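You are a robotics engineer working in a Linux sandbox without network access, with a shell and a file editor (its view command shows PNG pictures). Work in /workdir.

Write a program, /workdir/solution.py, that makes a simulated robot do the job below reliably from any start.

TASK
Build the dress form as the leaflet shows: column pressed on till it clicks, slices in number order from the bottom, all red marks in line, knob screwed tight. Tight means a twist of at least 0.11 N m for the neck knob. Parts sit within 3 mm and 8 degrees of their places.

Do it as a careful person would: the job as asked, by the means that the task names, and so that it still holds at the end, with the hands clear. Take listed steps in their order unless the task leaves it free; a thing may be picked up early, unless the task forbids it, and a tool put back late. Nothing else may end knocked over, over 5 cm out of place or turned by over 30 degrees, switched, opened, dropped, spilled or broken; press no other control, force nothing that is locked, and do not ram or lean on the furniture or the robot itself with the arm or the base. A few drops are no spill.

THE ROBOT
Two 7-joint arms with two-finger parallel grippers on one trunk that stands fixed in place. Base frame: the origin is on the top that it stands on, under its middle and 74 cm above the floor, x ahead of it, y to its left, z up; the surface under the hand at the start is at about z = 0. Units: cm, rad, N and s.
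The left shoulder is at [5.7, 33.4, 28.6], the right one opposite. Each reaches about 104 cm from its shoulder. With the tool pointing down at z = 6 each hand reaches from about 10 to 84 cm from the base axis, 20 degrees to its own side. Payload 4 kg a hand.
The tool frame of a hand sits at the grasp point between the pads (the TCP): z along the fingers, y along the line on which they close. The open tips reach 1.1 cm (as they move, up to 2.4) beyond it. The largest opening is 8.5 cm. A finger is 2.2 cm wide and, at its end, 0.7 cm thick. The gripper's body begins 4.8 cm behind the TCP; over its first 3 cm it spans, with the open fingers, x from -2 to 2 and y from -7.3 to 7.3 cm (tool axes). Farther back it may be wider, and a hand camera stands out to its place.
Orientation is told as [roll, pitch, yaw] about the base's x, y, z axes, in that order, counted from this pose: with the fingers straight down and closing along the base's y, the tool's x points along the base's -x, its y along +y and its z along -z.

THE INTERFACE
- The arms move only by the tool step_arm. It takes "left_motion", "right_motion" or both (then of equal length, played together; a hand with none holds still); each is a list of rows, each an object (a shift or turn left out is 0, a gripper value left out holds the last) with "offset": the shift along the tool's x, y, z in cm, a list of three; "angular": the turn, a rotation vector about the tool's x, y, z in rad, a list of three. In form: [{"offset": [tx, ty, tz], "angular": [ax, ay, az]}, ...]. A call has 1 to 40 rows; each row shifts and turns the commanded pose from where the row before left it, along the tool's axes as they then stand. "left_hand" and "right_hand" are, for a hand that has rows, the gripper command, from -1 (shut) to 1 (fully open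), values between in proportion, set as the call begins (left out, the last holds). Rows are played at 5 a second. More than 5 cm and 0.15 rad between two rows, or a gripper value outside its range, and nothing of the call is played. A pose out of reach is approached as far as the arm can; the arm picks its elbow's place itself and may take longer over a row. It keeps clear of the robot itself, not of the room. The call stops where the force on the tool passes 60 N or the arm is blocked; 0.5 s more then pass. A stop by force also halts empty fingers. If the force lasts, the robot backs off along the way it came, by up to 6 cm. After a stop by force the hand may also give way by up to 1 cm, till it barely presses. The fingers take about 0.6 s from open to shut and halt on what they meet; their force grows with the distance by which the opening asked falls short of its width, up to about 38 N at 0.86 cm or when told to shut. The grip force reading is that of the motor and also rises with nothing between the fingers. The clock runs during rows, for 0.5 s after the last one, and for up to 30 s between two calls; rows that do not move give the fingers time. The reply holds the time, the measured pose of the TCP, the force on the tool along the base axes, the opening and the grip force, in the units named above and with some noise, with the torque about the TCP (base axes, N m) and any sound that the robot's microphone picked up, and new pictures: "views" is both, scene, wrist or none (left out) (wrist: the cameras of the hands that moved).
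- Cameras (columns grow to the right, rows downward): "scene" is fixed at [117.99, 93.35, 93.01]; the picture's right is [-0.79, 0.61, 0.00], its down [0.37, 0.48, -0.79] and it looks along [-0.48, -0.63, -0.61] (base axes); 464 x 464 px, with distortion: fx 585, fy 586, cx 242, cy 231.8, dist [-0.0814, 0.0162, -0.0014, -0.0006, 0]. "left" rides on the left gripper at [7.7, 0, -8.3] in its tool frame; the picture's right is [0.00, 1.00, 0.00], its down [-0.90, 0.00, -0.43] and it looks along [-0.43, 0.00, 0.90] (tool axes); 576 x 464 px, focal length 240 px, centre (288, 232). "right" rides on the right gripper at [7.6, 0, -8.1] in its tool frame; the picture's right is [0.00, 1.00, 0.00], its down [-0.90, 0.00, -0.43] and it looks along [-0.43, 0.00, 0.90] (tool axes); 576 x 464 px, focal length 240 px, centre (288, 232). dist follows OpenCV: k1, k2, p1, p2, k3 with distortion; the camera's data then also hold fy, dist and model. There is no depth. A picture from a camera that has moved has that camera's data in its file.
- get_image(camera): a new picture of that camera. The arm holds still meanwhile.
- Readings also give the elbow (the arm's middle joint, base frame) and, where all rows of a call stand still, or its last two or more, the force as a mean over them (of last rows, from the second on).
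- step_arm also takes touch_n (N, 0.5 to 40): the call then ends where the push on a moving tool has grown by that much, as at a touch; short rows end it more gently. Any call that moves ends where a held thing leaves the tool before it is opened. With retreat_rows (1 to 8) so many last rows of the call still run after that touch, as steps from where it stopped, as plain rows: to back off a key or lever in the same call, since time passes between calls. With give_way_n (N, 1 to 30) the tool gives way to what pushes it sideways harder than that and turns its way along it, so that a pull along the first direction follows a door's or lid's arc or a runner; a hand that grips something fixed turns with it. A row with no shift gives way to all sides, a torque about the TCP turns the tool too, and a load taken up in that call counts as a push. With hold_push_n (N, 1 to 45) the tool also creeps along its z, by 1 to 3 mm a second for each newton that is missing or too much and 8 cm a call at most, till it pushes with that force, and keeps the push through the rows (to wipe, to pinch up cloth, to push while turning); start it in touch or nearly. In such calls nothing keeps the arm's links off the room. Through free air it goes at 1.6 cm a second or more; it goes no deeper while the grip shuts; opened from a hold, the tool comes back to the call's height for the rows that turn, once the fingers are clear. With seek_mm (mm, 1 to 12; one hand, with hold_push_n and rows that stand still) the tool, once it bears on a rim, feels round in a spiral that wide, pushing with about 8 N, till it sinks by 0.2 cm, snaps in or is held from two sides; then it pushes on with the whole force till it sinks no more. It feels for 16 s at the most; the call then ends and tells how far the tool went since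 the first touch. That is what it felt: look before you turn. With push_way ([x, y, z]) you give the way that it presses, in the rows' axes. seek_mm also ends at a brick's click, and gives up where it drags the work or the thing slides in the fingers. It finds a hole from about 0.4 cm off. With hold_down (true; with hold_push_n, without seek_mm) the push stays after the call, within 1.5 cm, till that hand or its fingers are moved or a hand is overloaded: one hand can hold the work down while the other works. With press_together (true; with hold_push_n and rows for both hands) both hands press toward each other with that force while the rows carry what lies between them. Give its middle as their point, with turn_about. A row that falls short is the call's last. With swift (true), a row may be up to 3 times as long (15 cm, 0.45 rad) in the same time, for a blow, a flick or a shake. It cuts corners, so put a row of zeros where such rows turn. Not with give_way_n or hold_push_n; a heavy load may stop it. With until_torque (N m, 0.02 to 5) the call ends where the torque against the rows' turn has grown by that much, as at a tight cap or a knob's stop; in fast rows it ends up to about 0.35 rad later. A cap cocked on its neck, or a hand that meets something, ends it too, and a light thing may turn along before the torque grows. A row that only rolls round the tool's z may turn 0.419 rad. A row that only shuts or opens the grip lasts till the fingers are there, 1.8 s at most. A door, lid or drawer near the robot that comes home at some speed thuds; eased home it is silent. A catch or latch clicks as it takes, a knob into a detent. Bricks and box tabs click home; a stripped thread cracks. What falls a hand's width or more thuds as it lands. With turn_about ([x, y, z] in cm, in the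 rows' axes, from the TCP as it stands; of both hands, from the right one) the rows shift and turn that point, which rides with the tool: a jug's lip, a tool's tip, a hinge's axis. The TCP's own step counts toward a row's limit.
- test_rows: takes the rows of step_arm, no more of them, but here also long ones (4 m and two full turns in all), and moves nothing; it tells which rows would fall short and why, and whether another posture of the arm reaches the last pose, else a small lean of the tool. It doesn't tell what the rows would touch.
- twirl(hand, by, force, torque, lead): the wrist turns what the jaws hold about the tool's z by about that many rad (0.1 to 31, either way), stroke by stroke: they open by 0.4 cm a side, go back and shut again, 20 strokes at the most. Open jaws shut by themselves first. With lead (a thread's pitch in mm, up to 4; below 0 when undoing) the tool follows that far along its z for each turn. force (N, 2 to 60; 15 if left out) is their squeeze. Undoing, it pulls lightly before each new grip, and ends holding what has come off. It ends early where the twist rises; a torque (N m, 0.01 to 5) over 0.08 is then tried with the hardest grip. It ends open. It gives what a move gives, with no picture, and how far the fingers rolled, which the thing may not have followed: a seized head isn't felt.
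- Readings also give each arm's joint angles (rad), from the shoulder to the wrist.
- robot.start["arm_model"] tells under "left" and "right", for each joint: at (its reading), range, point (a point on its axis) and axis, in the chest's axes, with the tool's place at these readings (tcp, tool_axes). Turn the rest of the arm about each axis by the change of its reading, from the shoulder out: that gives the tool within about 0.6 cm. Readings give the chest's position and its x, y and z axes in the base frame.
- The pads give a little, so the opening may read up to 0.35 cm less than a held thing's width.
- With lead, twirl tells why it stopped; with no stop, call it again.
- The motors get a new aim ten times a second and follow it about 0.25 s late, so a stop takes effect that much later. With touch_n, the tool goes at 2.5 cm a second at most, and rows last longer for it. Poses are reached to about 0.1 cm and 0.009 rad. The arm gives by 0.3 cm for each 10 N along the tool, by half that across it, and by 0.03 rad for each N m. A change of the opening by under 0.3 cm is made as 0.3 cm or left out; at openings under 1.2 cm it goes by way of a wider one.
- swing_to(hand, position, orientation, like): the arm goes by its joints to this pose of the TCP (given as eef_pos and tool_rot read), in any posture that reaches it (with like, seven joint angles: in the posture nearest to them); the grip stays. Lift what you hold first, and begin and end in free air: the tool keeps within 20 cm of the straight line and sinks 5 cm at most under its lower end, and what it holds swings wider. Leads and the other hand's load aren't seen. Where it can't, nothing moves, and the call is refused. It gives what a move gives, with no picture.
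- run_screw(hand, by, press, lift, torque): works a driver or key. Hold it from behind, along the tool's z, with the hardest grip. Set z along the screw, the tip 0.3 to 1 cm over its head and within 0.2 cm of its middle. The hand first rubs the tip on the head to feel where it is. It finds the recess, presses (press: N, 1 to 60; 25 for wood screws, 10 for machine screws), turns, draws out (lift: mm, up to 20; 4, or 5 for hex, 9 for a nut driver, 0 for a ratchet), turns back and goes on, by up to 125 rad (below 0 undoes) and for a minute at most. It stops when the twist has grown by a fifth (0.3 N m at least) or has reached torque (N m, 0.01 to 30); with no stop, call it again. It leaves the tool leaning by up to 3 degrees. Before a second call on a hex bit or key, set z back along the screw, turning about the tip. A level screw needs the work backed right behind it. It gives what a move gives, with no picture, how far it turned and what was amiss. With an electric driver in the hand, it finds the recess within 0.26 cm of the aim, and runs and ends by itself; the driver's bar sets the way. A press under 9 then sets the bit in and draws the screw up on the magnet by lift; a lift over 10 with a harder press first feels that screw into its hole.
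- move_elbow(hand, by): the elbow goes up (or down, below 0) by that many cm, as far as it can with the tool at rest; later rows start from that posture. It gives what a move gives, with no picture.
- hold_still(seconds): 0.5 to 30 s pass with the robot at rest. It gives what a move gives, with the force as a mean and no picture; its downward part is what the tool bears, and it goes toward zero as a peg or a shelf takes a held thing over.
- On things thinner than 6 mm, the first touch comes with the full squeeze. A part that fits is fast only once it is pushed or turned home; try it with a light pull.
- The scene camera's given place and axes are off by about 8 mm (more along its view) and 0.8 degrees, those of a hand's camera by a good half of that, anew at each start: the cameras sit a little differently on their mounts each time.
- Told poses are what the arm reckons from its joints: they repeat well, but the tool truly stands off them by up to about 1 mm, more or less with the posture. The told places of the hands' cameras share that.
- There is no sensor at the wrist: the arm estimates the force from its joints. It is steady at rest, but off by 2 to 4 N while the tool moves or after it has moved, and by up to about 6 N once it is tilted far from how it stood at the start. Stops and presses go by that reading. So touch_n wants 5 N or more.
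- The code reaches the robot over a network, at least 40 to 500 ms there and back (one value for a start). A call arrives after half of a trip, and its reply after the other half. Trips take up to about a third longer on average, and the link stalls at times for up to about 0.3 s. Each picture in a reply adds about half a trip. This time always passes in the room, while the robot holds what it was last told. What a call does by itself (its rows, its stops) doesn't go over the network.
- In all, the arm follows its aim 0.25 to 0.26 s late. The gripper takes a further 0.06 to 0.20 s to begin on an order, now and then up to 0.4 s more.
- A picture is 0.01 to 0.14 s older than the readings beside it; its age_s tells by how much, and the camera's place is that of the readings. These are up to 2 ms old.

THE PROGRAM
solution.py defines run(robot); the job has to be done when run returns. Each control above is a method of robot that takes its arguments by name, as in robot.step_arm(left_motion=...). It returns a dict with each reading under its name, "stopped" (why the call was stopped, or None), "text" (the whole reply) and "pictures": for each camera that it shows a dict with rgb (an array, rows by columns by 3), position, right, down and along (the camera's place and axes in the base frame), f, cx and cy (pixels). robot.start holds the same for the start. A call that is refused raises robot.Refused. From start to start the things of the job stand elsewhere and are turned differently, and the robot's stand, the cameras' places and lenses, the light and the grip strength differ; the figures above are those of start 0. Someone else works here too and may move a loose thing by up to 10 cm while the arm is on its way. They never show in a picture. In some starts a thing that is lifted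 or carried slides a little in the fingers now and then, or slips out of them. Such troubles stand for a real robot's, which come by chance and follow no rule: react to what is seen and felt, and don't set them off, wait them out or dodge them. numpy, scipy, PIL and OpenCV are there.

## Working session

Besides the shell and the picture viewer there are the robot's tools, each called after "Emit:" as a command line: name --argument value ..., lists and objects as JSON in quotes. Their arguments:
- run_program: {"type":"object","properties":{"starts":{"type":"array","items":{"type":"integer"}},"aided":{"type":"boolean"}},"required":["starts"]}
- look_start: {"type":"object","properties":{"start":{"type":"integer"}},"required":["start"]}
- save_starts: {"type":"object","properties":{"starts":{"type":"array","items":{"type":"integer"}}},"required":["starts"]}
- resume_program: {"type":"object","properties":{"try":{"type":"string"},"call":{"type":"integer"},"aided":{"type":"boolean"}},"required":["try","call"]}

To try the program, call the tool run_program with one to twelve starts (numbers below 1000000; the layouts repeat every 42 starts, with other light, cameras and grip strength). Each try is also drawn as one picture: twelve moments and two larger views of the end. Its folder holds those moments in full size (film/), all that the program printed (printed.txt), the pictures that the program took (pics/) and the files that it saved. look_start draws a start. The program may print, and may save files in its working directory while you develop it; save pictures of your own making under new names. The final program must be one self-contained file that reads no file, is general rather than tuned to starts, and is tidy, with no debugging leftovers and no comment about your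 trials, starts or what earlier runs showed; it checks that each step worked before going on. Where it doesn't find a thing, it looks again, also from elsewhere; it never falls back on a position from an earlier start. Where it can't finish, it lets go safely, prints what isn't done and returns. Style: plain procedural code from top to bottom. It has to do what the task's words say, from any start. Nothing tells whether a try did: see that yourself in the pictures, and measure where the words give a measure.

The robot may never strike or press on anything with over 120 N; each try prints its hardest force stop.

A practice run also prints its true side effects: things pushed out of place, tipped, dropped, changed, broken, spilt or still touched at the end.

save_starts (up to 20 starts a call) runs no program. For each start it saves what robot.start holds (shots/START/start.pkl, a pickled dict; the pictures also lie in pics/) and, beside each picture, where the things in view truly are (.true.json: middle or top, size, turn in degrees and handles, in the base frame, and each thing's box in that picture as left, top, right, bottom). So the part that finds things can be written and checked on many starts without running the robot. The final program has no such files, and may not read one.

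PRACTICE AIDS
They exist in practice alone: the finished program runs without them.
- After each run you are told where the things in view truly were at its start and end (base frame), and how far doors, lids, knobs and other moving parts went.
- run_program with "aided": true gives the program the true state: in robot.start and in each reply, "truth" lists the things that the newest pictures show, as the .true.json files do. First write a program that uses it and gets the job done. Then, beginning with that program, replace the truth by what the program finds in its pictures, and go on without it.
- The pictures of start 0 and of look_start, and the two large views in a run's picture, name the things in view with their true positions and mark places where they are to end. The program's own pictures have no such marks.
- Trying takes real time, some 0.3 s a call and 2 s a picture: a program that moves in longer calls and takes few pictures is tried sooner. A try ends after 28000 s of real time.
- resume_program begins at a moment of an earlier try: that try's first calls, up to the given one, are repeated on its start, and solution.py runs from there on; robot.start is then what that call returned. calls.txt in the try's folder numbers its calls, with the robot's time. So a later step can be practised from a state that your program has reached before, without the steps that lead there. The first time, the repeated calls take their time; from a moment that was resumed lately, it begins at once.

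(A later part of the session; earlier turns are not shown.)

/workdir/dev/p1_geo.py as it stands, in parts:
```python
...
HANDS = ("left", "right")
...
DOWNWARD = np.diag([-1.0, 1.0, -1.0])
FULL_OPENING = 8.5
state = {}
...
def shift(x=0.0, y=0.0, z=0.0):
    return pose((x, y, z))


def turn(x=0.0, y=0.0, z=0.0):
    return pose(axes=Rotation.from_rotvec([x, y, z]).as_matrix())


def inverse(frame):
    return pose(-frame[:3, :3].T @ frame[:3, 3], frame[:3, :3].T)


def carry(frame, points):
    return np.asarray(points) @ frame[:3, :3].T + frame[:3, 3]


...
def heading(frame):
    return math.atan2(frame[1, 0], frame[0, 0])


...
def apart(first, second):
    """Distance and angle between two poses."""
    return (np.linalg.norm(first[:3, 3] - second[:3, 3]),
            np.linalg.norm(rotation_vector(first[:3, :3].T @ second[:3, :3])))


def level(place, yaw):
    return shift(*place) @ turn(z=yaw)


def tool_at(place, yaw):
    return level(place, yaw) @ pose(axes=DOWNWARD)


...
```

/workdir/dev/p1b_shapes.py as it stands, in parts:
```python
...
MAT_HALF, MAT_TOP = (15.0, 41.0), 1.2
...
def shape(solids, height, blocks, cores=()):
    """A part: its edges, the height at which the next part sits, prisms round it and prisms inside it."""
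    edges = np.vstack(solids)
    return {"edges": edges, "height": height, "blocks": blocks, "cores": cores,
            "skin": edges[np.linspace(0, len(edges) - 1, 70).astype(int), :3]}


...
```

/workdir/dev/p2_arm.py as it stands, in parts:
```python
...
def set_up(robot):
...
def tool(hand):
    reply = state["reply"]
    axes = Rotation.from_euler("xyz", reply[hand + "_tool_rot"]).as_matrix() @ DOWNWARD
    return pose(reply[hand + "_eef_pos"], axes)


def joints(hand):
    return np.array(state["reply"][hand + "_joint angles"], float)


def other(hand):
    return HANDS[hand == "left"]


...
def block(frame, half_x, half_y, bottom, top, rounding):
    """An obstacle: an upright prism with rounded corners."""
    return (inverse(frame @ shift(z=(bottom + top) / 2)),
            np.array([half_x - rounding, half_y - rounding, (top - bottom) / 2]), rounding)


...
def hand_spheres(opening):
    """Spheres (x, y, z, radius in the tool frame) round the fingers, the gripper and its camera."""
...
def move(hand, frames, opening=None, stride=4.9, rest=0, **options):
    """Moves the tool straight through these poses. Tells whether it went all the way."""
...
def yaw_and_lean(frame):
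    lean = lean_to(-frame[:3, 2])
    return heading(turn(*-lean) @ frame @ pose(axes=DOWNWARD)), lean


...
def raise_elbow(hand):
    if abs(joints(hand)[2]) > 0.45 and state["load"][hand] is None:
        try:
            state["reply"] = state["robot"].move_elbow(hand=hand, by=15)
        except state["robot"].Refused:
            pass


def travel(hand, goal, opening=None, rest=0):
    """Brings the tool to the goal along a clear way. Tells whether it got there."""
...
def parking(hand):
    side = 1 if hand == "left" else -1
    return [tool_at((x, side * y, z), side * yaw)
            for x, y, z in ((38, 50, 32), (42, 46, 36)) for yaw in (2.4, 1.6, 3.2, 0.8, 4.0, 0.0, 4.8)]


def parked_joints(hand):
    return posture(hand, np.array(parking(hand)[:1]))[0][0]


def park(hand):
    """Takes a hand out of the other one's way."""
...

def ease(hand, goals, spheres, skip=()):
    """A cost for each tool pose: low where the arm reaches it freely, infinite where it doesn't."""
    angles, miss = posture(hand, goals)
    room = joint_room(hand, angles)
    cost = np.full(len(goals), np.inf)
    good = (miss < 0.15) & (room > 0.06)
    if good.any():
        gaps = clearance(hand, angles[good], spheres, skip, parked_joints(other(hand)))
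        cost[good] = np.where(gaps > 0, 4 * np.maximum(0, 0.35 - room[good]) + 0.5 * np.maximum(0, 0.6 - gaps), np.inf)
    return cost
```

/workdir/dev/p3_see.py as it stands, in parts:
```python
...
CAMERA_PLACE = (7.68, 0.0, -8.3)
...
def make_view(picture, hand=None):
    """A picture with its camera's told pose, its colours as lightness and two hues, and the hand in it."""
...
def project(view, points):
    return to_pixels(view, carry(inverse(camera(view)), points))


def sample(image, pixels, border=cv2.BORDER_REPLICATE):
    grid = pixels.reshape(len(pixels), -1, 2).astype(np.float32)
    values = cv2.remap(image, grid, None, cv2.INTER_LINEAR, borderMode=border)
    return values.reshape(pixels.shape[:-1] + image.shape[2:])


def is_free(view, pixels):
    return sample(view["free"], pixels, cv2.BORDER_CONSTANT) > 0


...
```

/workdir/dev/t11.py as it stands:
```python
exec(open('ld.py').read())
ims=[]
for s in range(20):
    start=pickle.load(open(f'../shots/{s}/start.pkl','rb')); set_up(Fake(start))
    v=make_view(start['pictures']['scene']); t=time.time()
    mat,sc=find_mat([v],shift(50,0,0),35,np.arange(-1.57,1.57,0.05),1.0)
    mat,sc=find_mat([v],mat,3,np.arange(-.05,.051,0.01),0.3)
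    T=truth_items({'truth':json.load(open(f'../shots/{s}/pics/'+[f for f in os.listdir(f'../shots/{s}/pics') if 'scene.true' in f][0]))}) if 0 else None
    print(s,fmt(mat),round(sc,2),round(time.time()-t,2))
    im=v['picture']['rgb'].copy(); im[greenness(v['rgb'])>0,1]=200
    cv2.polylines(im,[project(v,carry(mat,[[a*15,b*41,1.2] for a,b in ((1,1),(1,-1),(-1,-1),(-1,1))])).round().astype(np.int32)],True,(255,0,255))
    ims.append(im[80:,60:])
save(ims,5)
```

View /tmp/m.png

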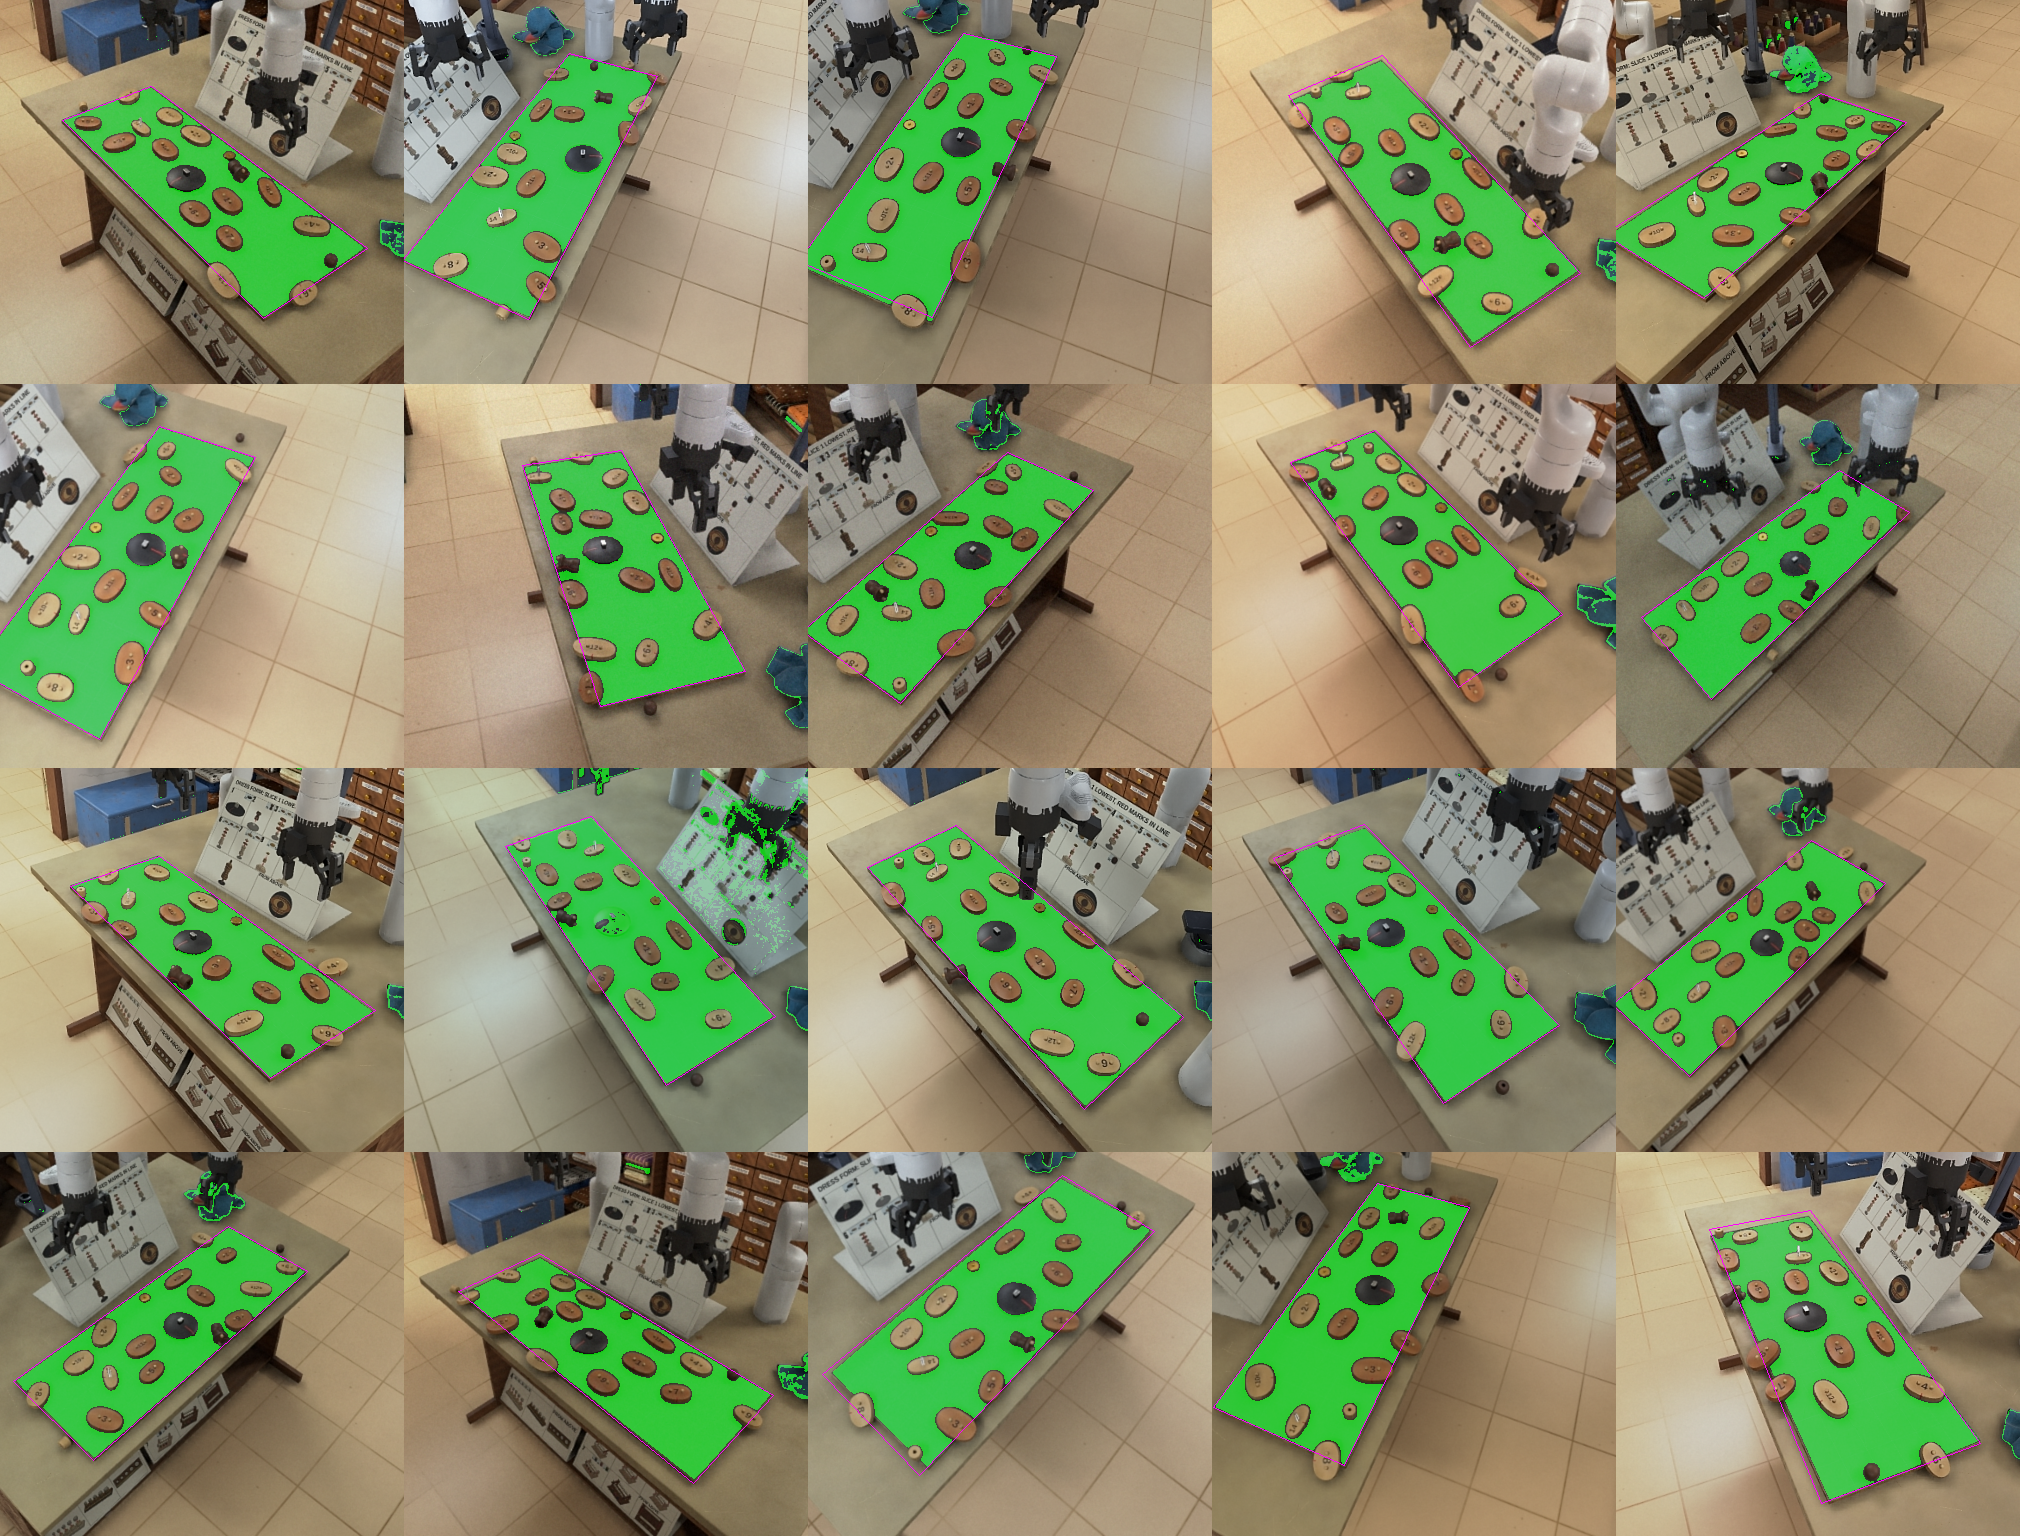

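```bash
cd /workdir/dev; cat > p4_find.py <<'EOF'


# ---------------------------------------------------------------- taking pictures

def photograph(source):
    picture = state["robot"].get_image(camera=source)["pictures"][source]
    return make_view(picture, source if source in HANDS else None)


def viewpoints(target, distance, leans):
    """Tool poses whose camera has the target at this distance, clear of the fingers; their leans and yaws."""
    frames, angles = [], []
    for lean in leans:
        for side in np.arange(8 if lean else 1) * math.pi / 4:
            for yaw in np.arange(12) * math.pi / 6:
                sight = shift(*target) @ turn(lean * math.cos(side), lean * math.sin(side)) @ tool_at((0, 0, 0), yaw)
                frames.append(sight @ shift(z=-distance) @ turn(y=0.14) @ inverse(shift(*CAMERA_PLACE)))
                angles.append((lean, yaw))
    return np.array(frames), np.array(angles)


def look_at(target, distance, hands=HANDS, yaw=None, period=2 * math.pi, leans=(0, 0.2, 0.4, 0.6, 0.8)):
    """A view of the target from the hand that gets there best, or None."""
    frames, angles = viewpoints(target, distance, leans)
    options = []
    for hand in hands:
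        if state["load"][hand] is None:
            cost = ease(hand, frames, hand_spheres(FULL_OPENING) + (0, 0, 0, 1.0)) + 3 * angles[:, 0]
            cost += [effort(hand, frame) for frame in frames]
            if yaw is not None:
                cost += 1.5 * np.abs((angles[:, 1] - yaw + period / 2) % period - period / 2)
            options += [(cost[k], hand, k) for k in np.argsort(cost)[:8] if np.isfinite(cost[k])]
    for _, hand, k in sorted(options):
        take_turn(hand)
        if travel(hand, frames[k], FULL_OPENING, rest=2):
            return photograph(hand)
    return None


# ---------------------------------------------------------------- finding the mat

def plan_grid(frame, half_x, half_y, step, height):
    x, y = np.meshgrid(np.arange(-half_x, half_x + step / 2, step), np.arange(-half_y, half_y + step / 2, step),
                       indexing="ij")
    return carry(frame, np.dstack([x, y, np.full_like(x, height)]))


def greenness(rgb):
    red, green, blue = np.moveaxis(np.log(rgb + 8), -1, 0)
    return np.clip(np.minimum(green - red, green - blue + 0.25), -0.1, 0.3)


def find_mat(views, about, span, yaws, step):
    """The pose of the mat, x pointing away from the robot, and how much greener it is than its surroundings."""
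    best, belt = (-1, None), 3
    greens = [greenness(view["rgb"]) for view in views]
    inner, outer = ([int(round(2 * (half + more) / step)) | 1 for half in MAT_HALF] for more in (0, belt))
    for yaw in yaws:
        frame = about @ turn(z=yaw)
        grid = plan_grid(frame, MAT_HALF[0] + span + belt, MAT_HALF[1] + span + belt, step, MAT_TOP)
        green, seen = np.zeros(grid.shape[:2], np.float32), np.full(grid.shape[:2], 1e-3, np.float32)
        for view, values in zip(views, greens):
            pixels = project(view, grid)
            free = is_free(view, pixels)
            green, seen = green + free * sample(values, pixels), seen + free
        inside, whole = (ndimage.uniform_filter(green / seen, size, mode="constant") for size in (inner, outer))
        score = (inside - whole) / (1 - np.prod(inner) / np.prod(outer))
        k = np.unravel_index(np.argmax(score), score.shape)
        if score[k] > best[0]:
            best = (score[k], level((*grid[k][:2], 0), heading(frame)))
    score, mat = best
    return mat if mat[:2, 0] @ mat[:2, 3] > 0 else mat @ turn(z=math.pi), score


def note_mat(mat, top):
    state["mat"] = mat
    state["fixtures"]["mat"] = block(mat, *MAT_HALF, 0, top, 0)
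    state["fixtures"]["leaflet"] = block(mat @ shift(-19, -6, 0) @ turn(y=-0.42) @ shift(-10), 10, 25, 0, 32, 0)
EOF
python3 - <<'EOF'
s=open('p2_arm.py').read()
s=s.replace('''def ease(hand''','''def take_turn(hand):
    """Clears the stage for this hand."""
    park(other(hand))
    raise_elbow(hand)


def effort(hand, goal):
    """A small cost for the way from where the hand is, so that the working hand is kept."""
    distance, angle = apart(tool(hand), goal)
    return 0.01 * distance + 0.1 * angle


def ease(hand''')
open('p2_arm.py','w').write(s)
EOF
cat > e6.py <<'EOF'
def run(robot):
    import pickle,time
    set_up(robot)
    view=make_view(robot.start['pictures']['scene'])
    mat,sc=find_mat([view],shift(50,0,0),35,np.arange(-1.57,1.57,0.05),1.0)
    note_mat(mat,7)
    print([park(h) for h in HANDS])
    V=[photograph('scene')]
    mat,sc=find_mat(V,mat,4,np.arange(-.05,.051,0.01),0.3); note_mat(mat,7)
    a=heading(mat)
    for h,us in (('left',(32,11)),('right',(-32,-11))):
        for u in us: V.append(look_at(carry(mat,[0,u,2]),38,[h],a,math.pi))
        y0=yaw_and_lean(tool(h))[0]
        for y in (0,2.1,4.2): V.append(look_at(carry(mat,[2,0,2]),23,[h],y0+y))
        g=parking(h)[0]; t0=state['reply']['t']; q=parked_joints(h)
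        move(h,[shift(z=10)@tool(h)])
        print(h,joints(h))
        try:
            state['reply']=robot.swing_to(hand=h,position=g[:3,3].tolist(),orientation=Rotation.from_matrix(g[:3,:3]@DOWNWARD).as_euler('xyz').tolist(),like=q.tolist())
            state['aim'][h]=None
            print(q.round(2),joints(h).round(2),round(state['reply']['t']-t0,1),np.round(apart(tool(h),g),3))
        except robot.Refused as e: print(e)
    print([v is not None for v in V],state['reply']['t'])
    pickle.dump((robot.start,[{k:v[k] for k in ('picture','hand','tool','opening') if k in v} for v in V if v]),open('log.pkl','wb'))
    try: print(len(open('/workdir/dev/e6.py').read()))
    except Exception as e: print(e)
EOF
cat p1_geo.py p1b_shapes.py p2_arm.py p3_see.py p4_find.py e6.py > ../solution.py
sed -i 's/^    im=v.*/    im=v["picture"]["rgb"].copy()/' t11.py; python3 t11.py
```

```text
0   48.46    8.13   0.00 yaw   -1.1 tilt  0.0 0.26 0.09
1   43.38    3.00   0.00 yaw   45.8 tilt  0.0 0.25 0.1
2   42.10    4.15   0.00 yaw   45.3 tilt  0.0 0.26 0.1
3   54.01   14.11   0.00 yaw    0.6 tilt  0.0 0.24 0.11
4   48.94    0.64   0.00 yaw   44.7 tilt  0.0 0.25 0.09
5   54.05    2.42   0.00 yaw   -0.6 tilt  0.0 0.27 0.09
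6   47.76    8.64   0.00 yaw    0.0 tilt  0.0 0.26 0.09
7   48.52    6.36   0.00 yaw    0.6 tilt  0.0 0.28 0.09
8   49.85    5.40   0.00 yaw    0.6 tilt  0.0 0.23 0.09
9   44.24    4.43   0.00 yaw   46.4 tilt  0.0 0.24 0.09
10   48.44    7.44   0.00 yaw   -0.6 tilt  0.0 0.26 0.09
11   54.07    3.42   0.00 yaw   -0.6 tilt  0.0 0.17 0.09
12   46.90    2.56   0.00 yaw   44.7 tilt  0.0 0.25 0.09
13   50.87    7.18   0.00 yaw    0.6 tilt  0.0 0.24 0.09
14   51.67    1.16   0.00 yaw    0.6 tilt  0.0 0.27 0.09
15   54.33    1.42   0.00 yaw   -0.6 tilt  0.0 0.25 0.09
16   49.49    7.09   0.00 yaw    0.6 tilt  0.0 0.25 0.09
17   54.72    0.70   0.00 yaw   -0.6 tilt  0.0 0.25 0.09
18   45.40   -0.61   0.00 yaw   45.3 tilt  0.0 0.28 0.1
19   50.44    8.90   0.00 yaw    0.0 tilt  0.0 0.24 0.12
```

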